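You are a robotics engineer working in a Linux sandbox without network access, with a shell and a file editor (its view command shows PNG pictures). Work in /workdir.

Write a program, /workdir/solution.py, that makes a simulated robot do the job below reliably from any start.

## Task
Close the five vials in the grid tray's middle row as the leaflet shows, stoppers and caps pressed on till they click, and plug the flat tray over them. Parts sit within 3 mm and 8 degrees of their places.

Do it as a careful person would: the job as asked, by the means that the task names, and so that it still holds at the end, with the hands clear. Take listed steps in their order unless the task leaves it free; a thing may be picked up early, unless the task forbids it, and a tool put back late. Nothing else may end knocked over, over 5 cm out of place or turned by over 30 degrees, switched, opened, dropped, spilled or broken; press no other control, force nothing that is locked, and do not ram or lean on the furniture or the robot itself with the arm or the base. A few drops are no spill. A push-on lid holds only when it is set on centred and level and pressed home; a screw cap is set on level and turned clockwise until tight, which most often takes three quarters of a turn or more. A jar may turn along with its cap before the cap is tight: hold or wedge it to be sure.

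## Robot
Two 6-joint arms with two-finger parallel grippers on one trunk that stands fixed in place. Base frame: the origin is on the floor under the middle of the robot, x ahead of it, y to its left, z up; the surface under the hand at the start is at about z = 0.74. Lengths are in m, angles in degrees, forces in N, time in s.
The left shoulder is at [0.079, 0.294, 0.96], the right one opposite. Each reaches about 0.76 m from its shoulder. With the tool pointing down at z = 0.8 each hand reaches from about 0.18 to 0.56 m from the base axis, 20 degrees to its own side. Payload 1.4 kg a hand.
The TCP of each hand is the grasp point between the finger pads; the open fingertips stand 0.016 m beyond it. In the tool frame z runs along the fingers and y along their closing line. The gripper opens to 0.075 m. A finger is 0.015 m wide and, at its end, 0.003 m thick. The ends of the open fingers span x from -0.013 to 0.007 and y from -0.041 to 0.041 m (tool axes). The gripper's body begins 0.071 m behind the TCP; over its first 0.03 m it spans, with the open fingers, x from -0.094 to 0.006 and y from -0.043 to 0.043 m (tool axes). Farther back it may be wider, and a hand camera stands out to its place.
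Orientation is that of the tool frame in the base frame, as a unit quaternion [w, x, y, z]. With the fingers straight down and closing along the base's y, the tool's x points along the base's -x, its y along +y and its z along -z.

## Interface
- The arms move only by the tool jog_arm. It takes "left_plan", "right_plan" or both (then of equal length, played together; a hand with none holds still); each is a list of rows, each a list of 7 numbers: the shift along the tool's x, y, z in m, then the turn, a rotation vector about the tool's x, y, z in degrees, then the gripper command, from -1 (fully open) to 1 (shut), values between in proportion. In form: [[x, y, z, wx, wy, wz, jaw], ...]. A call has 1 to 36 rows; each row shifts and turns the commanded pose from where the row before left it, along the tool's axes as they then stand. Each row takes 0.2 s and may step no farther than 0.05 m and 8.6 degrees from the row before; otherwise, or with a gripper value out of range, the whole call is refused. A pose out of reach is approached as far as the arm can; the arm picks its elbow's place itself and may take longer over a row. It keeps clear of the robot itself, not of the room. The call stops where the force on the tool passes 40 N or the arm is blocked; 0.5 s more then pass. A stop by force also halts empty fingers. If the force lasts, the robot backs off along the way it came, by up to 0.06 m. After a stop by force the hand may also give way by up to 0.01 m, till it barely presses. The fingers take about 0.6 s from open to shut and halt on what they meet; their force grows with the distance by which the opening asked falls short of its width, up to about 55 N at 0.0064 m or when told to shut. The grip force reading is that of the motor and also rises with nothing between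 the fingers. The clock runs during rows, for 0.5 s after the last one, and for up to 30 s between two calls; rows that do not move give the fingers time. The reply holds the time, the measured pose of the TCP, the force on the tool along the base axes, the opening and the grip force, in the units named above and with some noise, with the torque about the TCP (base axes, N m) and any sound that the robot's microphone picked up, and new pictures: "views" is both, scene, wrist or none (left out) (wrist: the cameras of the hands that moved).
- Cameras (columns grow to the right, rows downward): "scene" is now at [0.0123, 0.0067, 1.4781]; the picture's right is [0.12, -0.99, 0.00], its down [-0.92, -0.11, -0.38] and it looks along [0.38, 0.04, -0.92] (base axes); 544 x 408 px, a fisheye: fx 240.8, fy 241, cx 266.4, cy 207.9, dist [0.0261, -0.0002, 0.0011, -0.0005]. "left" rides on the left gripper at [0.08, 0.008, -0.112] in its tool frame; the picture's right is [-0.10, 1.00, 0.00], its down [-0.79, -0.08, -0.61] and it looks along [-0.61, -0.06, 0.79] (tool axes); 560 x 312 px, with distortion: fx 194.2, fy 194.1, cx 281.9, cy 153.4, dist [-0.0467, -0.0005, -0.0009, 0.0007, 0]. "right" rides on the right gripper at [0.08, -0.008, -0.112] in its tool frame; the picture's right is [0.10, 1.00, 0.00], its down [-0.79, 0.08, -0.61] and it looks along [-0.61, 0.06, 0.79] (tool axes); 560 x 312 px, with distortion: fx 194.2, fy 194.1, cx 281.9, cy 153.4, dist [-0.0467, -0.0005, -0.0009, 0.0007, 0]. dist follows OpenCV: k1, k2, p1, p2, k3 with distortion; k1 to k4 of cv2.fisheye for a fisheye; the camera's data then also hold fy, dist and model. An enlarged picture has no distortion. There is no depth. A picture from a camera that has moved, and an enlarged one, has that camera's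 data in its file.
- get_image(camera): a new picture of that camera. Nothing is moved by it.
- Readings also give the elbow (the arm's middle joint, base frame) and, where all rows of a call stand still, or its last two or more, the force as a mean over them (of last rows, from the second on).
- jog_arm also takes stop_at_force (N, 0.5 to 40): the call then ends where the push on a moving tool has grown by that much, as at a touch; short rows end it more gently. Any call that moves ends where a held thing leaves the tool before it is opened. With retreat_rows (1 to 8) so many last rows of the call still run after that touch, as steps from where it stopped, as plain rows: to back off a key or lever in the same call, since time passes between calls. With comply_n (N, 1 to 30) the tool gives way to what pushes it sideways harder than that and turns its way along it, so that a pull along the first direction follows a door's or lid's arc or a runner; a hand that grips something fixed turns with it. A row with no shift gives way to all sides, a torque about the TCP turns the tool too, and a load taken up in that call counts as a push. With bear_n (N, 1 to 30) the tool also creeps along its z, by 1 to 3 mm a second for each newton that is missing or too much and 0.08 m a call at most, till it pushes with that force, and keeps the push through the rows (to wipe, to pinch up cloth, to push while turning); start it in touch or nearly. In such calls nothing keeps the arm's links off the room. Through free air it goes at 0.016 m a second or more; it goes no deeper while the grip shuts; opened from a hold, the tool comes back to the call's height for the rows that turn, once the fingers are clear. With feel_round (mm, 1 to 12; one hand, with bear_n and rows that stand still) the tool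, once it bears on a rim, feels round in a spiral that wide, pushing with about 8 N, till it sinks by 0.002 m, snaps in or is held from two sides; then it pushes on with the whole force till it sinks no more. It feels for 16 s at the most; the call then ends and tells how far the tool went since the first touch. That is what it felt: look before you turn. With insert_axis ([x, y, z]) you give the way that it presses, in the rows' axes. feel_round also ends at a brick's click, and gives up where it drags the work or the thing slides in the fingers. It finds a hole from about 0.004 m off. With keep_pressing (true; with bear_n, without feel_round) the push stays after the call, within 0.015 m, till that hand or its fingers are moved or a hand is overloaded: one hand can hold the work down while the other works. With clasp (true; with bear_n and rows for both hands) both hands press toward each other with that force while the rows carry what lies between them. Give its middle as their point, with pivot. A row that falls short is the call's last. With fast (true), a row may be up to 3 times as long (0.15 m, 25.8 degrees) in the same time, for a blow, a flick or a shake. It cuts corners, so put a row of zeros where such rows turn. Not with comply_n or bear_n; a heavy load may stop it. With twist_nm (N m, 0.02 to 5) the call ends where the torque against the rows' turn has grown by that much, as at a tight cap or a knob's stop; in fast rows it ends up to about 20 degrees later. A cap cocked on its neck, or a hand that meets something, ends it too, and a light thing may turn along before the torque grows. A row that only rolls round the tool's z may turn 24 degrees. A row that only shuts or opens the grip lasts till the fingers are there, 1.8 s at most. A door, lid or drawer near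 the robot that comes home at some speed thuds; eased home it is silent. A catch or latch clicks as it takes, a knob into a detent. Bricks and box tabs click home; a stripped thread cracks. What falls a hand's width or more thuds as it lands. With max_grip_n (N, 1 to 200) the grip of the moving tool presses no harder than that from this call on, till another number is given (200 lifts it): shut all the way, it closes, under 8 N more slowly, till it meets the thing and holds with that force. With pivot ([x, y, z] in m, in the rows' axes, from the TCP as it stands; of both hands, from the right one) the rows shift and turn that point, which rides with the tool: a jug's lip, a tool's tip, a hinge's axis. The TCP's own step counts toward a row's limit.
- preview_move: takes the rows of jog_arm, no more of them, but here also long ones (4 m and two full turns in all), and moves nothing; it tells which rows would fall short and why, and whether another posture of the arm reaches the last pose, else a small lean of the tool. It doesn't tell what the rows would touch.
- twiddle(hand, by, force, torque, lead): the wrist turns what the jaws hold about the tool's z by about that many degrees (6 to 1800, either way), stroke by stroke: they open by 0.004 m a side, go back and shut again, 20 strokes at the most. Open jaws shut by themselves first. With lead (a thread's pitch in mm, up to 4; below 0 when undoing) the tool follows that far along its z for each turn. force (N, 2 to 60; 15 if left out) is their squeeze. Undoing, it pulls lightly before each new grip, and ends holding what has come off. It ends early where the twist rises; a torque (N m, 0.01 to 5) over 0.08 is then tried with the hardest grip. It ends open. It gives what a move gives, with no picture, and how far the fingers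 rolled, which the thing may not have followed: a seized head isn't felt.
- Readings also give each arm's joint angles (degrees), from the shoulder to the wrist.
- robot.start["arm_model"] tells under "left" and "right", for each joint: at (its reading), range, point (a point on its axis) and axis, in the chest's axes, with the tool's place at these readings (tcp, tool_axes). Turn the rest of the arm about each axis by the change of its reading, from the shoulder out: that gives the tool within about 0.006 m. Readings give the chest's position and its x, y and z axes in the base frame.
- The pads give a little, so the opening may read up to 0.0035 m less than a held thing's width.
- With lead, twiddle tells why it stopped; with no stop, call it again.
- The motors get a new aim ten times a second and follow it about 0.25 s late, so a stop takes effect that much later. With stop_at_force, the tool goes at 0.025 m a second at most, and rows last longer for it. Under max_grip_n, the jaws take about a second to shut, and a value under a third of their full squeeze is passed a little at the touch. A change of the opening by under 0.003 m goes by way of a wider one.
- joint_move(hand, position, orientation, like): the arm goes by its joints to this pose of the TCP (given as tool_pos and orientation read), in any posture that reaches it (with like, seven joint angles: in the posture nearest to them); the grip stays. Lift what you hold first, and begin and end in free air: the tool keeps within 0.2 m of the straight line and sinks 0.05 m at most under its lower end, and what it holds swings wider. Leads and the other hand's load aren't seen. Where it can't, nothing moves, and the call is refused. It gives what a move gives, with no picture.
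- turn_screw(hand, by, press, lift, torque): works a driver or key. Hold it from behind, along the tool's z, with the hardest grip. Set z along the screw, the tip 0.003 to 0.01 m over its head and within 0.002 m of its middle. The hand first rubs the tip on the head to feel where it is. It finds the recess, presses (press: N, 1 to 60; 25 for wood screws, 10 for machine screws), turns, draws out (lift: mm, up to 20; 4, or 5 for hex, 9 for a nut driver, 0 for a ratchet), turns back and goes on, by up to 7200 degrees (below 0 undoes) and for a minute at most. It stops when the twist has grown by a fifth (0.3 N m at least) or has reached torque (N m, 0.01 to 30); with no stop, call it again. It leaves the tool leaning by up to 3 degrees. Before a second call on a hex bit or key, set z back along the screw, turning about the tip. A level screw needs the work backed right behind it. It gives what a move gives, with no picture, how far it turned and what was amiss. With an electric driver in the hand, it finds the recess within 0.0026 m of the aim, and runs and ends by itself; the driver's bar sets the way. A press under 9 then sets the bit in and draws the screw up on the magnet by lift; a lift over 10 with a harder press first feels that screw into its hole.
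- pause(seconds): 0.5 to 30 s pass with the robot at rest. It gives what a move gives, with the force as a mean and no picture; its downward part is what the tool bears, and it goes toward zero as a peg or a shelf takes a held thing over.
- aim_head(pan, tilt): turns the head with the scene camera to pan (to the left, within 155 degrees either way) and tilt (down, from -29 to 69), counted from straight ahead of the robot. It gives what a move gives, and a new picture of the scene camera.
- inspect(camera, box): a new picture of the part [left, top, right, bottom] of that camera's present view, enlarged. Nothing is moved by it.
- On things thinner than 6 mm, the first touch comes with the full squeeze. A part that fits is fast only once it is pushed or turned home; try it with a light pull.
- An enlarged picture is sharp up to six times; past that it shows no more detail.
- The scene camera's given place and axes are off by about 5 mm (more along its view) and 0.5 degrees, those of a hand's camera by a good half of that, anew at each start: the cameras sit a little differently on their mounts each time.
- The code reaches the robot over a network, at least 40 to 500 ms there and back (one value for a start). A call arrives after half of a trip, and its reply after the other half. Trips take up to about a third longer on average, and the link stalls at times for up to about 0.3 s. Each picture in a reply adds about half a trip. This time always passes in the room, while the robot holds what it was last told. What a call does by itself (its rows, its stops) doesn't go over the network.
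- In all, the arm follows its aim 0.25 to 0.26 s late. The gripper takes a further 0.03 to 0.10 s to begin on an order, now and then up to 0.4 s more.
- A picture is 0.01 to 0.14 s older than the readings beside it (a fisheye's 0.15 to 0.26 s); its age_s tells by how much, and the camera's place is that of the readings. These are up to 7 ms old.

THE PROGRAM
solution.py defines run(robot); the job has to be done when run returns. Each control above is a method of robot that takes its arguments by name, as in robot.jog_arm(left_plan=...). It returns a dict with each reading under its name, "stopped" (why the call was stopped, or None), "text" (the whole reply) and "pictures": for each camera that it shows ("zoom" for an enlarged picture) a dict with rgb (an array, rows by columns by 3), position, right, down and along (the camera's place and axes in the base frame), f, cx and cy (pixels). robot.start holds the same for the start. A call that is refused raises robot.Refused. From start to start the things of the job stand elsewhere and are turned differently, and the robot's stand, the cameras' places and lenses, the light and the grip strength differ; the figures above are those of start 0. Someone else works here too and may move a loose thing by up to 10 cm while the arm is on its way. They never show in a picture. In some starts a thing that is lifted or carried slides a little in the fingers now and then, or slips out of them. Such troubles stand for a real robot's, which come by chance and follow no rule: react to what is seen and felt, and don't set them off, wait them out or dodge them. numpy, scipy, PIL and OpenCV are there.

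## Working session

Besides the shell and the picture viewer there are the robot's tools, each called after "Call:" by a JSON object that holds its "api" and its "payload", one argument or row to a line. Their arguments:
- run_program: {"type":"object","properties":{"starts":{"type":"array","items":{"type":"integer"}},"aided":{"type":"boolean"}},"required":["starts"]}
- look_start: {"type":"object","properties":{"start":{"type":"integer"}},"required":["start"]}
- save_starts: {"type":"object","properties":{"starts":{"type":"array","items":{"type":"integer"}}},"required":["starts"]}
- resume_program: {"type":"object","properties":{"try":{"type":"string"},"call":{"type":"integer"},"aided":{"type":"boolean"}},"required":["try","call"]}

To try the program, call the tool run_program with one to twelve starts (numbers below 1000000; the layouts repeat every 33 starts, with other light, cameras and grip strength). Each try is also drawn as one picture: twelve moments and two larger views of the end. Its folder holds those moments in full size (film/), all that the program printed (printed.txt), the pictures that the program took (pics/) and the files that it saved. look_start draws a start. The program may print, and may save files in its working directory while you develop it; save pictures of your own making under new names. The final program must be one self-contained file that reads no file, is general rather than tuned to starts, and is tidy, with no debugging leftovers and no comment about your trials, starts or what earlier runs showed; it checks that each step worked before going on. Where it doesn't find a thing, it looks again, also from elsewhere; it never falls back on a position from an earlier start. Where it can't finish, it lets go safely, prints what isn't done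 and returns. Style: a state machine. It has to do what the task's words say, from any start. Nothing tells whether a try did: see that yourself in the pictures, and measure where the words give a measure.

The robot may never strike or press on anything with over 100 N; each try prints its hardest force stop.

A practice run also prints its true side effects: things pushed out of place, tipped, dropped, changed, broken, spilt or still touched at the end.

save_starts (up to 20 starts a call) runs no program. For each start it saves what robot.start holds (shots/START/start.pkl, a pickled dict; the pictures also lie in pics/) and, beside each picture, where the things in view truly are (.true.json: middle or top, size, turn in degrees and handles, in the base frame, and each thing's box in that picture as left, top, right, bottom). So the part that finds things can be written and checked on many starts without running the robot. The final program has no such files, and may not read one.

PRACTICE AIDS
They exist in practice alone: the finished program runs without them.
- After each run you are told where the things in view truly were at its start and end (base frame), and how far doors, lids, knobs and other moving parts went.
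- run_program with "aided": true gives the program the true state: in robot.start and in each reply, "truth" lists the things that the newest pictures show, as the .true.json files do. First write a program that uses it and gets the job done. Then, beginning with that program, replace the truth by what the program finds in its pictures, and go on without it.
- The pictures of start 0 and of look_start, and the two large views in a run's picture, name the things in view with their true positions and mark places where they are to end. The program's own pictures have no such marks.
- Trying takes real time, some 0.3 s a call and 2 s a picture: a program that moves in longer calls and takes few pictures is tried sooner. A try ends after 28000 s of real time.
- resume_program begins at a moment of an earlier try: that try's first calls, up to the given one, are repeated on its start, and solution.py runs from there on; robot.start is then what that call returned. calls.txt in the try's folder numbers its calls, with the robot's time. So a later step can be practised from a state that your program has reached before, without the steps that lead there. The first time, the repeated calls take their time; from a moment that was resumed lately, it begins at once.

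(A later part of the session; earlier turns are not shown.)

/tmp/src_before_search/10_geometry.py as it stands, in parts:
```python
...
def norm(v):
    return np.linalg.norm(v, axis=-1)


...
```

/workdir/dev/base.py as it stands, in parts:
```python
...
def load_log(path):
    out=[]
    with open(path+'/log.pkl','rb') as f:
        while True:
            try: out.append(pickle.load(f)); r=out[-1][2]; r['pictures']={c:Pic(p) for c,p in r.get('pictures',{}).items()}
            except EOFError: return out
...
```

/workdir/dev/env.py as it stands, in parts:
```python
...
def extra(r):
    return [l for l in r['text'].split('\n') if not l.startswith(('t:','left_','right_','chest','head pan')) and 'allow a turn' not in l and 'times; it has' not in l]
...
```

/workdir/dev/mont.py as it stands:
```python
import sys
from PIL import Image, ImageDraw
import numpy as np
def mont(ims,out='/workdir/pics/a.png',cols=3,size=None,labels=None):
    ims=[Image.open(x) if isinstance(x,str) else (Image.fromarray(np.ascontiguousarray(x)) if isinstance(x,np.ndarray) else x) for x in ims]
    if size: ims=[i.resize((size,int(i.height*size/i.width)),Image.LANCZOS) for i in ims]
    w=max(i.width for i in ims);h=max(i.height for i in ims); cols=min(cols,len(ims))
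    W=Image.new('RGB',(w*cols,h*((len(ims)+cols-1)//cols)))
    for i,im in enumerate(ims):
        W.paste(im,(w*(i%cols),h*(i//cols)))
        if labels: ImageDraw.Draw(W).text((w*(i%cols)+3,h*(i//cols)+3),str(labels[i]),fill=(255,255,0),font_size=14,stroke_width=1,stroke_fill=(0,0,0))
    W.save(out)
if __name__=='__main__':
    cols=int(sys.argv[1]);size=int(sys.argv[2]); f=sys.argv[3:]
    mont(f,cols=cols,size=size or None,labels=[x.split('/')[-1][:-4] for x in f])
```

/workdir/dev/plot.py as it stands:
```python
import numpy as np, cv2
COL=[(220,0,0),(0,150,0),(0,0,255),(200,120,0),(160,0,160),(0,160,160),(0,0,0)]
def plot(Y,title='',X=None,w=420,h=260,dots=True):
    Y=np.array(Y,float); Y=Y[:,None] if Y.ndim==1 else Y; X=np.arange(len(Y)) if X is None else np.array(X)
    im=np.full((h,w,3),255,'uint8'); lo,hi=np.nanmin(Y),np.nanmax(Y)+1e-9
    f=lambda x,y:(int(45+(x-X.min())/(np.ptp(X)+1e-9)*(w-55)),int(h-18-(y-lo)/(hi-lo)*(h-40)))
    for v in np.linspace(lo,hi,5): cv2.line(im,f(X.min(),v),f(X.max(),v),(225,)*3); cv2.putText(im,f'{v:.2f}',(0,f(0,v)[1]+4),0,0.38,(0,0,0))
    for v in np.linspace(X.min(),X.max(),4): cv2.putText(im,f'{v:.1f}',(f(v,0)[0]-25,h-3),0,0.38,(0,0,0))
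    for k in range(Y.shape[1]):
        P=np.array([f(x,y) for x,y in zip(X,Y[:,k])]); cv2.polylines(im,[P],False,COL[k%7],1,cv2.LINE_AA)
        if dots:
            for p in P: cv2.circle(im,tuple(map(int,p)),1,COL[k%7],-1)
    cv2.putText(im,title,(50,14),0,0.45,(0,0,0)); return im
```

```bash
cd /workdir && cat dev/show.py; cat dev/tl.py; cat dev/env.py; cat dev/job.py; awk '/^#7[6-9][0-9] /{f=1} f' runs/029_start5/printed.txt | cut -c1-200 | head -64 | grep -v lower
```

```text
"""show.py RUN filter(s): montage of logged matches. filters: kind=,who=,fn=,n=a-b ; cols=,size=,max="""
from env import *
from base import load_notes
run=sys.argv[1]; o=dict(a.split('=') for a in sys.argv[2:]); L=load_log('runs/'+run); ims=[];lab=[]
for w,d in load_notes('runs/'+run):
    if w!='match' or any(d[k] not in o[k].split(',') for k in ('kind','who','fn') if k in o): continue
    if 'n' in o and not any(int(r.split('-')[0])<=d['n']<=int(r.split('-')[-1]) for r in o['n'].split(',')): continue
    v=View(list(L[d['n']][2]['pictures'].values())[0],Pose(*d['cam'])); im=v.rgb.astype('uint8')
    v.clear=np.unpackbits(d['clear'])[:v.clear.size].reshape(v.clear.shape); ok=v.shows(v.project(d['pts']))
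    if 'raw' not in o: draw(v,d['pts'][ok],(255,0,0),im); draw(v,d['pts'][~ok],(255,255,0),im)
    ims.append(im); lab.append(f"{d['n']} {d['who']} {d['share']:.2f}")
m=int(o.get('max',16)); mont(ims[:m],cols=int(o.get('cols',4)),size=int(o.get('size',480)),labels=lab)
"""tl.py RUN a b [name]: calls with openings, forces and the truth of a thing"""
from env import *
L=load_log('runs/'+sys.argv[1]); nm=sys.argv[4] if len(sys.argv)>4 else 'cover tray'
for i in range(int(sys.argv[2]),int(sys.argv[3])+1):
    n,k,r=L[i]; t=[x for x in (r.get('truth') or []) if x['name'].endswith(nm)]
    s=next((h for h in ('left','right') if h+'_plan' in k),None)
    o=[i,n,k.get('camera','')]
    if s: o+=[s,len(k[s+'_plan']),'t %.0f'%r['t'],np.array(r[s+'_tool_pos'])*1e3,'w %.1f'%(r[s+'_gripper_width']*1e3),'g %.0f'%r[s+'_gripper_force'],np.array(r[s+'_ft_force']),r.get('heard',''),r['stopped'] or '']
    print(*o,*[(np.round(np.array(x['centre'])*1e3).tolist(),x.get('tilt'),x['yaw']) for x in t[:1]])
import sys,glob; sys.path.insert(0,'/workdir/dev')
import os; os.chdir("/workdir"); os.path.exists("pics/a.png") and os.remove("pics/a.png")
from base import load_log,quat_R
from mont import mont
from plot import plot
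for _f in sorted(glob.glob('/workdir/src/*.py')): exec(compile(open(_f).read(),_f,'exec'))
np.set_printoptions(suppress=True,precision=int(os.environ.get("P",1)),linewidth=200)
def draw(v,pts,col=(255,0,0),im=None,k=1):
    if im is None: im=cv2.resize(v.rgb.astype('uint8'),None,fx=k,fy=k,interpolation=cv2.INTER_CUBIC)
    for p in (v.project(pts)+.5)*k-.5:
        if abs(p).max()<1e4: cv2.circle(im,(int(round(p[0])),int(round(p[1]))),1,col,-1)
    return im
def extra(r):
    return [l for l in r['text'].split('\n') if not l.startswith(('t:','left_','right_','chest','head pan')) and 'allow a turn' not in l and 'times; it has' not in l]
from base import load_notes
def matches(run,**o):
    L=load_log('runs/'+run)
    for w,d in load_notes('runs/'+run):
        if w!='match' or any(d[k] not in o[k].split(',') for k in o): continue
        v=View(list(L[d['n']][2]['pictures'].values())[0],Pose(*d['cam'])); v.tool=Pose(*d['tool'])
        v.clear=np.unpackbits(d['clear'])[:v.clear.size].reshape(v.clear.shape)
        yield v,Pose(*d['guess']),Pose(*d['pose']),d
"""load(run,n,state): a pickled job, with the current src"""
from env import *
import env,gzip,pickle
class _R: pass
def load(run,n,state):
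    class U(pickle.Unpickler):
        def persistent_load(s,i):
            if isinstance(i,tuple): m=TableMap.__new__(TableMap); m.__dict__.update(i[1]); return m
            return _R if i=='robot' else getattr(env,i)
    with gzip.open(f'runs/{run}/job_{n}_{state}.pkl','rb') as f: return U(f).load()
def name(shape): return next((n for n,v in vars(env).items() if v is shape),'clutter')
#769 t=983 CHECK cap [3 2 2 3 2]
    #771 tray [1.1 0.4 1.9] [-0.2 -0.2  0. ] tilt 0.6 0.73 132
    #772 seated [ 0.3 -0.3 -0.2] [ 0.   0.1 -0. ] tilt 0.6 0.95 143
#772 t=984 SURVEY cap [3 3 2 3 2]
   seen [0, 0, 2, 1] tray [478.8  58.5 768. ] 88.1
#781 t=995 CHOOSE cap [3 3 2 3 2]
   plan left seat 2 cost 0.1 part [279.8  -6.  740. ] tilt 0 slant 25 [-4.9  0.  20.7] [-50.  33.  25.  21. -24.  65.] [-26.  45. -11.  43. -24.  60.]
#781 t=995 PICK cap [3 3 2 3 2]
    #784 any [-0.1 -2.2  3.4] [-0.3  0.2  0. ] tilt 0.3 1.0 151
    #788 resting [0.1 0.1 0. ] [-0.3  0.   0. ] tilt 0.6 0.95 142
#792 t=1019 CARRY cap [3 3 2 3 2]
    #794 held [ 0.2  0.3 -0.4] [-0.2  0.1  0.3] tilt 1.0 1.0 97
    #795 tray [-0.  -0.2  0.3] [-0.3  0.1 -0.1] tilt 0.3 0.7 156
#795 t=1024 ALIGN cap [3 3 2 3 2]
    #797 held [0.1 0.2 0.1] [-0.2  0.1  0.3] tilt 0.9 0.96 92
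    #798 tray [ 0.3  0.3 -0.6] [-0.   0.1  0. ] tilt 0.4 0.71 158
    #801 held [-0.  -0.2 -0.1] [-0.7  0.   0. ] tilt 1.1 0.99 95
    #802 tray [-0.7 -0.8  0.2] [ 0.  -0.1 -0.2] tilt 0.4 0.74 163
#802 t=1028 INSERT cap [3 3 2 3 2]
    #813 held [0.  0.2 0.2] [ 0.9 -0.1  0.1] tilt 0.3 1.0 96
    #814 tray [-0.4 -0.4 -1. ] [-0.1  0.1 -0. ] tilt 0.5 0.69 142
#819 t=1042 ALIGN cap [3 3 2 3 2]
    #821 held [0.  0.2 0.2] [ 0.9 -0.1 -0.1] tilt 0.4 0.98 93
    #822 tray [ 0.1 -1.3  2.2] [-0.1 -0.1 -0.2] tilt 0.6 0.73 158
    #830 held [-0.  -0.  -0.1] [ 0.3 -0.  -0. ] tilt 0.3 0.98 93
    #831 tray [ 0.7  1.2 -0.5] [ 0.  -0.1  0.2] tilt 0.5 0.74 166
#831 t=1051 INSERT cap [3 3 2 3 2]
    #845 held [-0. -0.  0.] [-0.1 -0.   0. ] tilt 0.9 1.0 95
    #846 tray [-1.5 -1.  -2.1] [ 0.2  0.3 -0.2] tilt 0.5 0.66 140
#850 t=1066 ALIGN cap [3 3 2 3 2]
    #852 held [0.1 0.3 0.1] [ 1.1 -0.1 -0.1] tilt 0.5 0.98 93
    #853 tray [ 0.7 -0.4  2.7] [-0.2 -0.3  0. ] tilt 0.6 0.73 160
    #858 held [-0.  -0.  -0.1] [ 0.4 -0.1 -0. ] tilt 0.2 0.98 93
    #859 tray [ 1.   1.3 -0.3] [-0.  -0.1  0.3] tilt 0.5 0.76 173
#859 t=1073 INSERT cap [3 3 2 3 2]
    #873 held [-0. -0.  0.] [-0.2  0.1  0.1] tilt 0.7 0.98 94
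    #874 tray [-0.6  0.2 -1.7] [ 0.2  0.2 -0.1] tilt 0.5 0.69 146
#879 t=1089 ALIGN cap [3 3 2 3 2]
    #881 held [0.  0.2 0.1] [ 1.4 -0.1 -0.1] tilt 1.1 0.99 94
    #882 tray [-0.4 -1.3  2. ] [-0.1 -0.3 -0.1] tilt 0.4 0.73 163
    #890 held [-0.  -0.2 -0.1] [-0.1  0.   0. ] tilt 0.9 0.98 93
    #891 tray [ 1.4  1.8 -0.5] [-0.1  0.   0.2] tilt 0.6 0.73 161
#891 t=1098 INSERT cap [3 3 2 3 2]
    #906 held [0.  0.2 0.1] [ 0.7 -0.1 -0. ] tilt 0.8 0.91 86
    #907 tray [-1.7 -1.6 -1.8] [ 0.2  0.3 -0.3] tilt 0.5 0.66 141
#910 t=1113 ALIGN cap [3 3 2 3 2]
    #912 held [0.1 0.3 0.1] [ 1.2 -0.   0.2] tilt 0.8 0.96 91
    #913 tray [ 0.5 -0.3  2.3] [-0.1 -0.2  0.1] tilt 0.5 0.73 165
    #918 held [-0.  -0.1 -0.1] [ 0.1 -0.1 -0. ] tilt 0.2 1.0 95
    #919 tray [1.3 1.8 0. ] [-0.1 -0.1  0.3] tilt 0.5 0.75 168
#919 t=1119 INSERT cap [3 3 2 3 2]
    #935 held [0.  0.3 0.1] [ 1. -0.  0.] tilt 0.7 0.89 85
    #936 tray [-1.7 -1.3 -3.1] [ 0.3  0.3 -0.2] tilt 0.4 0.69 154
#939 t=1135 ALIGN cap [3 3 2 3 2]
```

```bash
cd /workdir && export OMP_NUM_THREADS=1 OPENBLAS_NUM_THREADS=1 && cat > dev/t37.py <<'E'
"""t37.py RUN a b x y : calls with the truth of small parts near x,y (mm)"""
from env import *
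L=load_log('runs/'+sys.argv[1]); xy=np.array([float(sys.argv[4]),float(sys.argv[5])])
for i in range(int(sys.argv[2]),int(sys.argv[3])+1):
    n,k,r=L[i]; t=[x for x in (r.get('truth') or []) if norm(np.array(x['centre'][:2])*1e3-xy)<25]
    s=next((h for h in ('left','right') if h+'_plan' in k),None)
    o=[i,n,k.get('camera','')]
    if s: o+=[s,len(k[s+'_plan']),'t %.1f'%r['t'],np.array(r[s+'_tool_pos'])*1e3,'w %.1f'%(r[s+'_gripper_width']*1e3),np.array(r[s+'_ft_force']),r['stopped'] or '']
    print(*o,r.get('heard',''),extra(r) if not s else '',*[(x['name'][-4:],np.round(np.array(x['centre'])*1e3,1).tolist()) for x in t])
E
cd dev; python3 t37.py 029_start5 802 823 480 62 | cut -c1-420
```

```text
802 get_image left  ['taken'] ('tray', [478.0, 62.0, 754.0]) ('vial', [478.0, 62.0, 776.0]) ('pper', [478.0, 62.0, 798.0]) (' cap', [478.0, 63.0, 817.0])
803 jog_arm  left 1 t 1029.8 [473.9  63.1 833.3] w 24.8 [0.4 0.1 1.3]    ('tray', [478.0, 62.0, 754.0]) ('vial', [478.0, 62.0, 776.0]) ('pper', [478.0, 62.0, 798.0]) (' cap', [477.0, 63.0, 815.0])
804 jog_arm  left 1 t 1030.6 [473.7  62.8 830.5] w 24.8 [-7.   3.1  0. ]    ('tray', [478.0, 62.0, 754.0]) ('vial', [478.0, 62.0, 776.0]) ('pper', [478.0, 62.0, 798.0]) (' cap', [477.0, 63.0, 813.0])
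805 jog_arm  left 1 t 1031.4 [475.   62.5 829. ] w 24.8 [-0.9  0.1  3.2]    ('tray', [478.0, 62.0, 754.0]) ('vial', [478.0, 62.0, 776.0]) ('pper', [478.0, 62.0, 798.0]) (' cap', [478.0, 63.0, 811.0])
806 jog_arm  left 1 t 1032.2 [474.2  63.5 826.5] w 24.8 [ 1.6 -1.7  1.3]    ('tray', [478.0, 62.0, 754.0]) ('vial', [478.0, 62.0, 776.0]) ('pper', [478.0, 63.0, 798.0]) (' cap', [477.0, 63.0, 809.0])
807 jog_arm  left 1 t 1033.0 [473.7  63.2 825. ] w 24.8 [-0.6  0.1  2.9]    ('tray', [478.0, 62.0, 754.0]) ('vial', [478.0, 62.0, 776.0]) ('pper', [478.0, 63.0, 798.0]) (' cap', [477.0, 63.0, 807.0])
808 jog_arm  left 1 t 1033.8 [474.2  62.7 823.6] w 24.8 [-0.6  0.6  2.4]    ('tray', [478.0, 62.0, 754.0]) ('vial', [478.0, 62.0, 776.0]) ('pper', [478.0, 62.0, 798.0]) (' cap', [477.0, 63.0, 806.0])
809 jog_arm  left 1 t 1034.7 [474.7  62.8 819.9] w 24.8 [-7.2  3.3  0.6]    ('tray', [478.0, 62.0, 754.0]) ('vial', [478.0, 62.0, 776.0]) ('pper', [478.0, 62.0, 798.0]) (' cap', [478.0, 63.0, 802.0])
810 jog_arm  left 1 t 1035.5 [474.9  62.1 819. ] w 24.8 [-6.   2.1  2.7]    ('tray', [478.0, 62.0, 754.0]) ('vial', [478.0, 62.0, 776.0]) ('pper', [478.0, 62.0, 798.0]) (' cap', [478.0, 63.0, 801.0])
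811 jog_arm  left 1 t 1036.3 [474.6  62.  818.5] w 24.8 [-0.9  0.7  4.7]    ('tray', [478.0, 62.0, 754.0]) ('vial', [478.0, 62.0, 776.0]) ('pper', [478.0, 62.0, 798.0]) (' cap', [478.0, 63.0, 801.0])
812 jog_arm  left 1 t 1037.1 [474.9  61.7 817.7] w 24.8 [ 2.6 -1.4  8.8]    ('tray', [478.0, 62.0, 754.0]) ('vial', [478.0, 62.0, 776.0]) ('pper', [478.0, 62.0, 797.0]) (' cap', [478.0, 62.0, 801.0])
813 inspect left  [] ('tray', [478.0, 62.0, 754.0]) ('vial', [478.0, 62.0, 776.0]) ('pper', [478.0, 62.0, 797.0]) (' cap', [478.0, 62.0, 800.0])
814 get_image left  ['taken'] ('tray', [478.0, 62.0, 754.0]) ('vial', [478.0, 62.0, 776.0]) ('pper', [478.0, 62.0, 797.0]) (' cap', [478.0, 62.0, 800.0])
815 jog_arm  left 1 t 1038.5 [474.4  61.7 816.3] w 24.8 [-7.5  2.8  8.8]    ('tray', [478.0, 62.0, 754.0]) ('vial', [478.0, 62.0, 776.0]) ('pper', [478.0, 62.0, 797.0]) (' cap', [478.0, 62.0, 800.0])
816 jog_arm  left 1 t 1039.3 [473.9  62.3 815.7] w 24.8 [ 2.  -1.3 14.7]    ('tray', [478.0, 62.0, 754.0]) ('vial', [478.0, 62.0, 776.0]) ('pper', [478.0, 62.0, 797.0]) (' cap', [478.0, 62.0, 800.0])
817 jog_arm  left 1 t 1040.1 [474.   61.7 814.9] w 24.8 [-3.3  2.  15.1]    ('tray', [478.0, 62.0, 754.0]) ('vial', [478.0, 62.0, 776.0]) ('pper', [478.0, 62.0, 797.0]) (' cap', [478.0, 62.0, 800.0])
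818 jog_arm  left 1 t 1040.9 [473.7  61.6 814.1] w 24.8 [ 1.2  0.6 20.7]    ('tray', [478.0, 62.0, 754.0]) ('vial', [478.0, 62.0, 776.0]) ('pper', [478.0, 62.0, 797.0]) (' cap', [478.0, 61.0, 800.0])
819 jog_arm  left 2 t 1041.9 [474.5  61.  816.9] w 24.5 [-6.7  3.2  6.6]    ('tray', [478.0, 62.0, 754.0]) ('vial', [478.0, 62.0, 776.0]) ('pper', [478.0, 61.0, 797.0]) (' cap', [478.0, 61.0, 800.0])
820 jog_arm  left 6 t 1043.8 [473.4  61.  829.8] w 24.5 [ 1.7 -0.6 -3.7]    ('tray', [478.0, 62.0, 754.0]) ('vial', [477.0, 62.0, 786.0]) ('pper', [477.0, 62.0, 808.0]) (' cap', [477.0, 62.0, 811.0])
821 inspect left  [] ('tray', [478.0, 62.0, 754.0]) ('vial', [477.0, 62.0, 786.0]) ('pper', [477.0, 62.0, 808.0]) (' cap', [477.0, 62.0, 811.0])
822 get_image left  ['taken'] ('tray', [478.0, 62.0, 754.0]) ('vial', [477.0, 62.0, 787.0]) ('pper', [477.0, 62.0, 808.0]) (' cap', [477.0, 62.0, 811.0])
823 jog_arm  left 2 t 1045.3 [473.3  61.6 834.6] w 24.5 [ 7.6 -3.4 -1.2]    ('tray', [478.0, 62.0, 754.0]) ('vial', [476.0, 63.0, 792.0]) ('pper', [476.0, 62.0, 813.0]) (' cap', [476.0, 62.0, 816.0])
```

```bash
cd /workdir/dev && export OMP_NUM_THREADS=1 OPENBLAS_NUM_THREADS=1 && python3 show.py 029_start5 n=801,802,813,814,821,822 cols=2 size=560 raw=1
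```

```text
(no output)
```

View /workdir/pics/a.png

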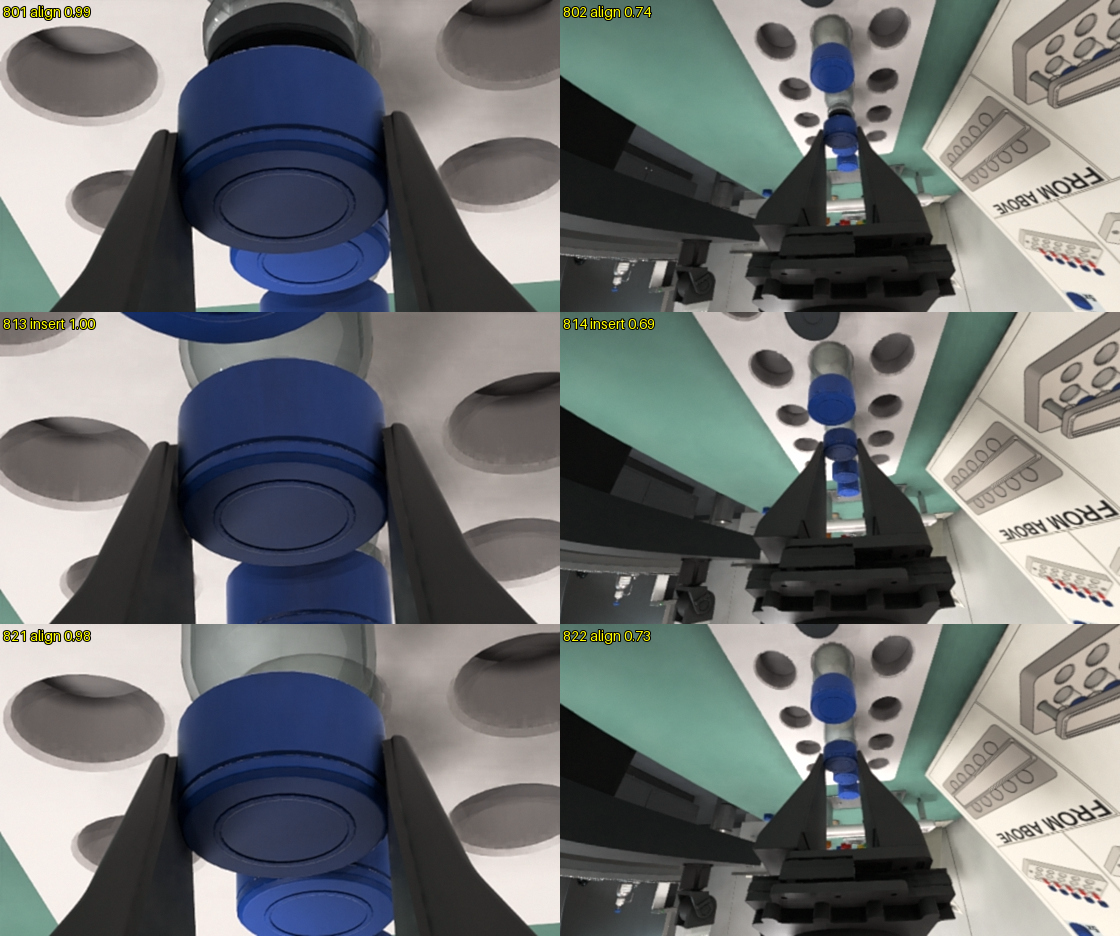

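```bash
cd /workdir/dev && export OMP_NUM_THREADS=1 OPENBLAS_NUM_THREADS=1 && cat > t38.py <<'E'
from env import *
import collections
for run in sorted(glob.glob('runs/024_start*')+glob.glob('runs/029_start*')):
    L=load_log(run); c=collections.Counter((n,str(r.get('heard'))) for n,k,r in L if isinstance(r,dict) and r.get('heard'))
    print(run,dict(c))
E
python3 t38.py; cd ..; sed -n 1,424p src/10_geometry.py | sed -n '150,424p'
```

```text
runs/024_start11 {('jog_arm', 'snap'): 10}
runs/024_start12 {('jog_arm', 'snap'): 10}
runs/024_start13 {('jog_arm', 'snap'): 4}
runs/024_start15 {('jog_arm', 'snap'): 10}
runs/024_start17 {('jog_arm', 'snap'): 10}
runs/024_start18 {('jog_arm', 'snap'): 10}
runs/024_start19 {('jog_arm', 'snap'): 4}
runs/024_start6 {('jog_arm', 'snap'): 10}
runs/024_start8 {('jog_arm', 'snap'): 10}
runs/024_start9 {('jog_arm', 'snap'): 10}
runs/029_start0 {('jog_arm', 'snap'): 10}
runs/029_start1 {('jog_arm', 'snap'): 9}
runs/029_start10 {('jog_arm', 'snap'): 10}
runs/029_start13 {('jog_arm', 'snap'): 10}
runs/029_start14 {('jog_arm', 'snap'): 10}
runs/029_start16 {('jog_arm', 'snap'): 10}
runs/029_start2 {('jog_arm', 'snap'): 10}
runs/029_start3 {('jog_arm', 'snap'): 10}
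runs/029_start4 {('jog_arm', 'snap'): 10}
runs/029_start5 {('jog_arm', 'snap'): 9}
runs/029_start7 {('jog_arm', 'snap'): 10}
    def pixels(self, flat):
        """Pixels of points on the camera's plane at unit depth."""
        k, r2 = self.dist, (flat ** 2).sum(-1, keepdims=True)
        if self.model == "fisheye":
            r = np.sqrt(r2) + 1e-12
            a = np.arctan(r)
            flat = flat * a / r * (1 + k[0] * a ** 2 + k[1] * a ** 4 + k[2] * a ** 6 + k[3] * a ** 8)
        elif len(k):
            r2 = np.minimum(r2, 5.0)
            skew = k[[3, 2]]
            flat = flat * (1 + k[0] * r2 + k[1] * r2 ** 2 + k[4] * r2 ** 3 + 2 * (flat @ skew)[..., None]) + skew * r2
        return self.centre + self.focal * flat

    def flat(self, pixels):
        flat = (np.asarray(pixels, float) - self.centre) / self.focal
        if not len(self.dist):
            return flat
        undistort = cv2.fisheye.undistortPoints if self.model == "fisheye" else cv2.undistortPoints
        return undistort(flat.reshape(-1, 1, 2), np.eye(3), self.dist).reshape(flat.shape)

    def project(self, points):
        local = (np.asarray(points) - self.pose.p) @ self.pose.R
        return self.pixels(local[..., :2] / np.maximum(local[..., 2:], 1e-3))

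    def on_level(self, pixels, height):
        flat = self.flat(pixels)
        rays = np.concatenate([flat, np.ones_like(flat[..., :1])], -1) @ self.pose.R.T
        return self.pose.p + rays * (height - self.pose.p[2]) / rays[..., 2:]

    def shows(self, pixels):
        at = np.clip(pixels + 0.5, 0, self.size - 1).astype(int)
        return self.clear[at[..., 1], at[..., 0]] > 0

    def mask(self, corners, border=0):
        """Leaves the part of the picture that a convex body takes up, and `border` pixels more, out of all matching."""
        hull = cv2.convexHull(self.project(corners).clip(-5000, 5000).round().astype(np.int32))
        cv2.fillConvexPoly(self.clear, hull, 0)
        cv2.polylines(self.clear, [hull], True, 0, 2 * border + 1)

    def hide(self, shape, pose, border=2):
        for block in shape.blocks:
            self.mask(pose(block.points), border)

    def sample(self, points):
        """Colours at a grid of points in the room; zero outside the picture."""
        return cv2.remap(self.rgb, self.project(points).astype(np.float32), None, cv2.INTER_LINEAR)

    def scale_at(self, point):
        """Pixels per metre at a point."""
        return self.focal[0] / max((point - self.pose.p) @ self.pose.R[:, 2], 0.02)

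    def box_around(self, point, radius):
        """The box whose enlargement shows `radius` round the point."""
        local = self.pose.inverse(point)
        middle, half = local[:2] / local[2], radius / local[2]
        wanted = np.r_[middle - half, middle + half]
        box = np.r_[self.pixels(middle) - 5, self.pixels(middle) + 5]
        gain = 0.7 * self.focal[0] / (1 + (middle @ middle + half if self.model == "fisheye" else 0))
        for _ in range(12):
            corners = self.flat(box[[[0, 1], [2, 1], [0, 3], [2, 3]]])
            box += gain * (wanted - np.r_[corners.min(0), corners.max(0)])
            box = np.clip(box, [0, 0, 16, 16], np.r_[self.size - 16, self.size])
        return [int(round(v)) for v in box]


def blueness(rgb):
    return (rgb[..., 2] - rgb[..., 1]) / 100


def darkness(rgb):
    return -np.sqrt(np.maximum(rgb[..., 1], 0) / 30)


def whiteness(rgb):
    return rgb.min(-1) / 150


def greyness(rgb):
    return 4 * (rgb[..., 0] - rgb[..., 1]) / (rgb[..., 1] + 30)


def colours(rgb):
    """Brightness and two hues, for glass, whose edges may go either way."""
    red, green, blue = np.moveaxis(np.log(np.maximum(rgb, 0) + 20), -1, 0)
    return np.dstack([green, 2 * (red - green), 2 * (blue - green)])


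def find_edges(image, pixels, normals, reach):
    """Along each normal: the offset of the steepest fall (of colour pictures, change) and its size."""
    pace = 0.25 if reach <= 4 else 0.5
    gap = int(round(2 / pace))
    offsets = np.arange(-reach - 1, reach + 1.01, pace)
    at = pixels[:, None] + normals[:, None] * offsets[:, None]
    layers = np.moveaxis(np.atleast_3d(image), 2, 0)
    profiles = np.stack([map_coordinates(layer, [at[..., 1], at[..., 0]], order=1, mode="nearest")
                         for layer in layers], -1)
    fall = profiles[:, :-gap] - profiles[:, gap:]
    fall = fall[..., 0] if len(layers) == 1 else norm(fall)
    offsets = offsets[gap // 2:-gap // 2]
    peak = (fall * (1 - 0.4 * (offsets / reach) ** 2)).argmax(1)
    size = fall[np.arange(len(peak)), peak]
    weight = np.clip(fall - 0.5 * size[:, None], 0, None) * (abs(offsets - offsets[peak, None]) < 2.5) + 1e-9
    return weight @ offsets / weight.sum(1), size


def drawn(view, outline, pose):
    """A model's edge points, their pixels and their outward normals in the picture."""
    eye = pose.inverse(view.pose.p)
    points, outward = outline(eye)
    ahead = (pose(points) - view.pose.p) @ view.pose.axis > 15 * MM
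    points, outward = points[ahead], outward[ahead]
    pixels = view.project(pose(points))
    along = view.project(pose(points + 1e-5 * unit(np.cross(points - eye, outward)))) - pixels
    return points, pixels, unit(np.c_[along[:, 1], -along[:, 0]])


def seek(view, image, outline, guesses, shifts, pace, contrast):
    """The guesses, best first, each moved by that one of the shifts, `pace` apart, at which it meets most edges.

    Guesses count a little less the farther they are turned from the first.
    """
    down, right = np.gradient(np.atleast_3d(cv2.GaussianBlur(image, (0, 0), 0.8)), axis=(0, 1))
    power = 1 if image.ndim == 2 else 2
    fall = ((-right - 1j * down) ** power).sum(2) * view.clear
    fall = (fall / (abs(fall) + (contrast / power ** 2) ** power)).astype(np.complex64)
    fall = cv2.GaussianBlur(fall[..., None].view(np.float32), (0, 0), 0.6 * pace * view.scale_at(guesses.p[0]))
    found = []
    for guess in guesses:
        points, _, normals = (each[::1 + len(each) // 150] for each in drawn(view, outline, guess))
        at = np.clip(view.project(guess(points) + shifts[:, None]) + 0.5, 0, view.size - 1).astype(int)
        scores = (fall.view(np.complex64)[at[..., 1], at[..., 0], 0] @ (normals @ [1, -1j]) ** power).real
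        trust = 1 - 0.04 * np.tanh(norm(guesses[0].step_to(guess)[3:]) / (10 * DEG))
        found.append((trust * scores.max() / max(len(points), 1), guess + shifts[scores.argmax()]))
    return [pose for _, pose in sorted(found, key=lambda each: -each[0])]


def disc(axes, radius, pace):
    """Shifts all over a disc in the plane of the first two axes."""
    steps = np.arange(-(radius // pace), radius // pace + 1) * pace
    shifts = np.stack(combinations(steps, steps), -1)
    return shifts[norm(shifts) <= radius] @ axes[:, :2].T


def both_ways(most, pace):
    """Zero, and then steps to either side."""
    return np.r_[0, np.outer(np.arange(pace, 1.001 * most, pace), [1, -1]).ravel()]


class Match(namedtuple("Match", "pose share count")):
    """A fitted pose, with the share and the number of the model's edge points that the picture bears out."""

    @property
    def merit(self):
        return self.count * self.share


def best_of(matches):
    return max(matches, key=lambda match: match.merit, default=Match(None, 0.0, 0))


def match_edges(view, image, outline, guess, spread, reaches, contrast, axes=np.eye(3), start=None, centre=np.zeros(3)):
    """Moves a model from `guess`, or from `start`, till its edges lie on those of the picture.

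    `outline(eye)` gives edge points and their outward normals in the model's frame. `spread` tells how far
    `guess` may be off along `axes` and about them at the model's `centre`; `reaches` are the rounds' search widths.
    """
    frame, pivot, back = np.kron(np.eye(2), axes), guess @ Pose(centre), Pose(-centre)
    x = np.zeros(6) if start is None else frame.T @ pivot.step_to(start @ Pose(centre))
    scale = view.scale_at(pivot.p)
    share, count = 0.0, 0
    for reach in reaches:
        reach = max(2.0, np.ceil(reach * scale))
        points, pixels, normals = drawn(view, outline, pivot.stepped(frame @ x) @ back)
        keep = view.shows(pixels)
        if keep.sum() < 12:
            return Match(guess, 0.0, 0)
        points, pixels, normals = points[keep] - centre, pixels[keep], normals[keep]
        offset, size = find_edges(image, pixels, normals, reach)
        found, edges = size > contrast, pixels + normals * offset[:, None]

        def residual(trial):
            moved = view.project(pivot.stepped(frame @ trial)(points[found]))
            return ((moved - edges[found]) * normals[found]).sum(1)

        x = robust_fit(residual, x, np.asarray(spread) / 3, reach / 4)
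        count = int((abs(residual(x)) < max(0.8, 0.2 * MM * scale)).sum())
        share = count / len(points)
    return Match(pivot.stepped(frame @ x) @ back, share, count)


class Block:
    """A convex body: a level rectangle grown by the radii of (radius, height) pairs. All are given in mm."""

    def __init__(self, *profile, half=(0, 0), at=(0, 0)):
        radii, heights = np.array(profile, float).T * MM
        ring = circle(64)
        core = (np.r_[at, 0] + np.sign(ring) * np.r_[half, 0]) * MM
        self.points = np.concatenate([core + ring * r + Z * h for r, h in zip(radii, heights)])
        self.centre = np.r_[np.array(at) * MM, heights[[0, -1]].mean()]
        self.half = np.r_[np.array(half) * MM, np.ptp(heights) / 2]
        self.radius = radii.max()

    def distance(self, points):
        dx, dy, dz = np.moveaxis(abs(points - self.centre) - self.half, -1, 0)
        return beyond(beyond(dx, dy) - self.radius, dz)

    def balls(self):
        """Rows (x, y, z, radius) of balls that roughly fill the block."""
        half = np.maximum(self.half - Z * 0.6 * self.radius, 0)
        spans = [c + np.linspace(-h, h, 1 + int(np.ceil(h / (9 * MM)))) for c, h in zip(self.centre, half)]
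        return np.stack(combinations(*spans, self.radius), -1)

    def rim(self, eye):
        """Corners of the silhouette, and the outward normals of the planes through its sides and the eye."""
        across = np.linalg.svd((eye.clip(self.points.min(0), self.points.max(0)) - eye)[None])[2]
        local = (self.points - eye) @ across.T
        corners = self.points[cv2.convexHull((local[:, 1:] / local[:, :1]).astype(np.float32), returnPoints=False)[:, 0]]
        normals = unit(np.cross(corners - eye, np.roll(corners, -1, 0) - corners))
        return corners, normals * np.sign(normals @ (eye - self.centre))[:, None]

    def beside(self, points, eye):
        """How far outside the silhouette the points are seen."""
        return ((points - eye) @ self.rim(eye)[1].T).max(1)


class Shape:
    """A union of blocks."""

    def __init__(self, *blocks, pace=0.7 * MM):
        self.blocks, self.pace = blocks, pace
        self.points = np.concatenate([block.points for block in blocks])
        self.centre = (self.points.min(0) + self.points.max(0)) / 2
        self.size = norm(self.points - self.centre).max()
        self.height = self.points[:, 2].max()
        self.balls = np.concatenate([block.balls() for block in blocks])

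    def distance(self, points):
        return np.min([block.distance(points) for block in self.blocks], 0)

    def nearest(self, point):
        return point.clip(self.points.min(0), self.points.max(0))

    def outline(self, eye):
        """Points and normals of the silhouette as seen from `eye`."""
        rims = [block.rim(eye) for block in self.blocks]
        parts = []
        for corners, normals in rims:
            sides = np.roll(corners, -1, 0) - corners
            ends = np.cumsum(norm(sides))
            along = np.arange(self.pace / 2, ends[-1], self.pace)
            side = np.searchsorted(ends, along)
            points = corners[side] + sides[side] + unit(sides[side]) * (along - ends[side])[:, None]
            free = np.all([((points + 0.1 * MM * normals[side] - eye) @ other.T).max(1) > 0 for _, other in rims], 0)
            parts.append((points[free], normals[side[free]]))
        return joined(parts)


class Cloud:
    """A body made of balls, given as rows (x, y, z, radius)."""

    def __init__(self, balls):
        self.centres, self.radii = balls[:, :3], balls[:, 3]
        self.points = np.r_[self.centres - balls[:, 3:], self.centres + balls[:, 3:]]

    def distance(self, points):
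        return (cdist(points.reshape(-1, 3), self.centres) - self.radii).min(1).reshape(points.shape[:-1])


def placed(pose, balls):
    centres = pose(balls[:, :3])
    return np.concatenate([centres, np.broadcast_to(balls[:, 3:], centres[..., :1].shape)], -1)


def joined(outlines):
    return tuple(np.concatenate(each) for each in zip(*outlines))
```

```bash
cd /workdir/dev && export OMP_NUM_THREADS=1 OPENBLAS_NUM_THREADS=1 && python3 show.py 029_start1 n=1003,1029,1083,1085 cols=2 size=480 && cp ../pics/a.png ../pics/b.png && python3 - <<'E'
import cv2,glob
import numpy as np
f=sorted(glob.glob('/workdir/runs/029_start1/film/*'));print(f)
E
```

```text
['/workdir/runs/029_start1/film/00_0s.png', '/workdir/runs/029_start1/film/01_89s.png', '/workdir/runs/029_start1/film/02_153s.png', '/workdir/runs/029_start1/film/03_286s.png', '/workdir/runs/029_start1/film/04_501s.png', '/workdir/runs/029_start1/film/05_660s.png', '/workdir/runs/029_start1/film/06_818s.png', '/workdir/runs/029_start1/film/07_946s.png', '/workdir/runs/029_start1/film/08_1143s.png', '/workdir/runs/029_start1/film/09_1401s.png', '/workdir/runs/029_start1/film/10_1479s.png', '/workdir/runs/029_start1/film/11_1560s.png']
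```

View /workdir/pics/b.png

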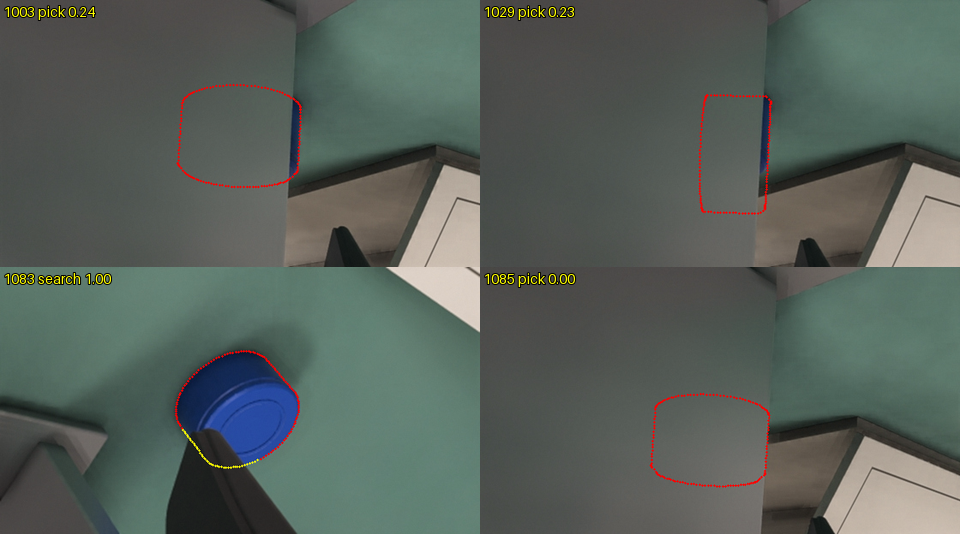

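```bash
cd /workdir && ls runs/029_start1 | head -30; python3 - <<'E'
import cv2
im=cv2.imread('/workdir/runs/029_start1/film.png');print(im.shape)
h=im.shape[0]
cv2.imwrite('/workdir/pics/a.png',cv2.resize(im[int(h*0.58):],None,fx=0.8,fy=0.8))
E
cat src/20_models.py
```

```text
calls.txt
film
film.png
job_0_survey.pkl
job_1000_choose.pkl
job_1000_pick.pkl
job_1003_recover.pkl
job_1005_survey.pkl
job_1013_choose.pkl
job_1013_pick.pkl
job_1016_recover.pkl
job_1018_survey.pkl
job_1026_choose.pkl
job_1026_pick.pkl
job_1029_recover.pkl
job_1031_survey.pkl
job_1039_choose.pkl
job_1039_pick.pkl
job_1042_recover.pkl
job_1044_survey.pkl
job_1052_choose.pkl
job_106_survey.pkl
job_1083_pick.pkl
job_1085_recover.pkl
job_1087_survey.pkl
job_1095_choose.pkl
job_1095_pick.pkl
job_1098_recover.pkl
job_1100_survey.pkl
job_1108_choose.pkl
(1000, 1280, 3)


# ---------------------------------------------------------------- shapes

STOPPER = Shape(Block((5.5, 0), (6.1, 0.7), (6.1, 8.9)), Block((9.35, 8.9), (9.35, 12.2), (8.75, 12.8)))
CAP = Shape(Block((12.6, 0), (12.6, 12.6), (11.6, 13.7)))
CAP_MOUTH = Shape(Block((10.3, 0), (10.3, 0.1)))
VIAL = Shape(Block((11, 0), (12.4, 1.5), (12.4, 32), (11.5, 35.5), (8, 40)), Block((8, 40), (8, 44)),
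             Block((9.5, 44), (10, 44.5), (10, 47.3), (9.3, 48)), pace=MM)
VIAL_LIP = Shape(VIAL.blocks[-1])
CLOSED_VIAL = Shape(Block((13, 0), (13, 40)))
CLOSED_ROW = Shape(Block((14, 0), (14, 40), half=(88, 0)))
POWDER = Shape(Block((10.4, 1.5), (11.2, 2.5), (11.2, 13.2)), pace=MM)

POSTS = [Shape(Block((2.2, 0), (2.8, 0.6), (2.8, 10.3), at=(x, 0)), Block((6, 10.3), (6, 52.4), at=(x, 0)), pace=2 * MM)
         for x in (-122, 122)]
SLAB = Block((4.6, 52.3), (8.1, 53.8), (9.6, 57.3), (9.6, 65.7), (8.6, 68), (6.3, 69), half=(127.2, 17.5))
COVER = Shape(SLAB, *POSTS[0].blocks, *POSTS[1].blocks, pace=3 * MM)
HOLLOW = Shape(Block((4, 66.2), (4, 66.4), half=(126, 16.6)), pace=4 * MM)
PIN_LENGTH = 10.3 * MM

STAND = Shape(Block((0.5, 0), (0.5, 2), half=(90, 40)),
              *(Block((0.5, 2), (0.5, 57), half=(3.5, 34.5), at=(x, 0)) for x in (-75.5, 75.5)), pace=4 * MM)
COVER_ON_STAND = Pose(4.7 * MM * Z)
LEAFLET = Shape(Block((1, 0), (1, 305), half=(1, 213)), pace=8 * MM)
LEAFLET_LEAN = spun(Y, 30.5 * DEG)
TRUNK = Shape(Block((20, 0), (20, 1020), half=(115, 340)), Block((20, 1020), (20, 1600), half=(90, 120)))

TRAY = Shape(Block((8, -28), (8, 0), half=(129, 56)))
TRAY_HALF = np.array([137, 64]) * MM
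TRAY_TOP = TABLE + 28 * MM
HOLE_PITCH = 44 * MM
HOLE_RADIUS = 13 * MM
HOLES = np.array([[i * HOLE_PITCH, j * 38 * MM, 0] for j in (0, -1, 1) for i in range(-2, 3)])
SOCKETS = np.array([[-122, 0, 0], [122, 0, 0]]) * MM


def cover_outline(eye):
    """The silhouette, and the darker posts where they stand before the slab."""
    parts = [COVER.outline(eye)]
    for points, normals in (post.outline(eye) for post in POSTS if eye[2] < SLAB.centre[2]):
        before = SLAB.beside(points, eye) < 0
        parts.append((points[before], -normals[before]))
    return joined(parts)


def hollow_cover_outline(eye):
    """The silhouette and, from above, the edge of the hollow."""
    return joined([shape.outline(eye) for shape in (COVER, HOLLOW) if shape is COVER or eye[2] > COVER.height + 20 * MM])


def straight_edge(a, b, count):
    return np.linspace(a, b, count + 2)[1:-1]


def across_sight(points, tangents, outward, eye):
    """Normals of edges that are square to the line of sight, on the side of `outward`."""
    normals = unit(np.cross(points - eye, tangents))
    return normals * np.sign((normals * outward).sum(-1))[:, None]


def tray_outline(eye):
    """Edges of the grid tray's top face; the normals point from white to dark."""
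    out = np.tile(circle(16), (len(HOLES), 1))
    bore = np.repeat(HOLES, 16, 0) + out * HOLE_RADIUS
    chamfer_seen = ((eye - bore) * (Z - out)).sum(1) > 0
    points, normals = [bore + np.where(chamfer_seen[:, None], -Z, out) * MM], [-out]
    for axis, side in itertools.product((0, 1), (-1, 1)):
        normal, along = np.eye(3)[axis] * side, np.eye(3)[1 - axis] * (TRAY_HALF[1 - axis] - 8 * MM)
        middle = normal * (TRAY_HALF[axis] - 0.3 * MM) - Z * 0.3 * MM
        points.append(straight_edge(middle - along, middle + along, 12 + 14 * axis))
        normals.append(np.tile(normal, (len(points[-1]), 1)))
    points, normals = np.concatenate(points), np.concatenate(normals)
    return points, across_sight(points, np.cross(Z, normals), normals, eye)


# ---------------------------------------------------------------- the hand, in the tool's frame

FULLY_OPEN = 75 * MM
FINGER_PLAY = 14 * MM
FINGER_TIP = 16 * MM
FINGER_FLAT = 6.5 * MM
FINGER_EDGE = np.array([[-21.6, 0, -4], [-9.4, 0, 11], [-4.5, 0, 16],
                        [6.3, 1.2, 16], [6.3, 2.8, 16], [6.5, 4.2, 7], [6.5, 6.2, -4]]) * MM


def finger_flare(back):
    """The x of a finger's flared edge, `back` behind its tip."""
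    return np.interp(back, np.array([0, 36, 62, 90]) * MM, np.array([-4.5, -35, -82, -94]) * MM)


def finger_thickness(back):
    return np.interp(back, np.array([0, 33, 66, 90]) * MM, np.array([2.8, 9, 30, 30]) * MM)


def finger_section(opening, side, back, margin=0.0, count=2):
    return np.stack(combinations(np.linspace(finger_flare(back) - margin, FINGER_FLAT + margin, count),
                                 side * (opening / 2 + np.array([-margin, finger_thickness(back) + margin])),
                                 [FINGER_TIP - back]), -1)


def finger_slabs(opening, margin):
    """Corners of the convex pieces of both fingers."""
    backs = np.array([0, 33, 48, 62, 88]) * MM - margin
    return [np.concatenate([finger_section(opening, side, back, margin) for back in pair])
            for side in (-1, 1) for pair in zip(backs, backs[1:])]


def fingertips_outline(eye):
    parts = []
    for side in (-1, 1):
        corners, out = (FINGER_EDGE + Y * FULLY_OPEN / 2) * [1, side, 1], Y * side
        for first, count, outward in ((0, 20, -out), (1, 12, -out), (3, 6, Z), (4, 14, out), (5, 14, out)):
            a, b = corners[first:first + 2]
            points = straight_edge(a, b, count)
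            parts.append((points, across_sight(points, b - a, outward, eye)))
    return joined(parts)


def hand_balls(opening):
    """Balls that stand for the hand; they grow toward the wrist, whose place is less sure."""
    fingers = [finger_section(opening, side, back * MM, count=2 + back // 20)
               for side in (-1, 1) for back in (0, 7, 14, 22, 32, 42, 52, 64, 86)]
    body = np.stack(combinations(np.linspace(-94, 6, 4), np.linspace(-48, 48, 4), [-71, -101]), -1) * MM
    motors = [[-44, 0, z, 36] for z in (-120, -150, -180)]
    camera = [[x, 0, -122, 12] for x in (10, 30, 50, 70)] + [[88, y, -122, 16] for y in (-8, 8)]
    balls = np.r_[np.pad(np.concatenate(fingers + [body]), ((0, 0), (0, 1))), np.array(motors + camera) * MM]
    balls[:, 3] += MM + 0.025 * norm(balls[:, :3] - Z * FINGER_TIP)
    return balls


def pad_point(pitch, depth):
    """The middle of a leaning pad's level section, `depth` above its lowest corner."""
    pad = np.concatenate([finger_section(0, 0, back, count=60) for back in np.arange(0, 30, 0.25) * MM])
    height = leaning(0, pitch)(pad)[:, 2]
    return pad[abs(height - height.min() - depth) < 0.2 * MM].mean(0)
```

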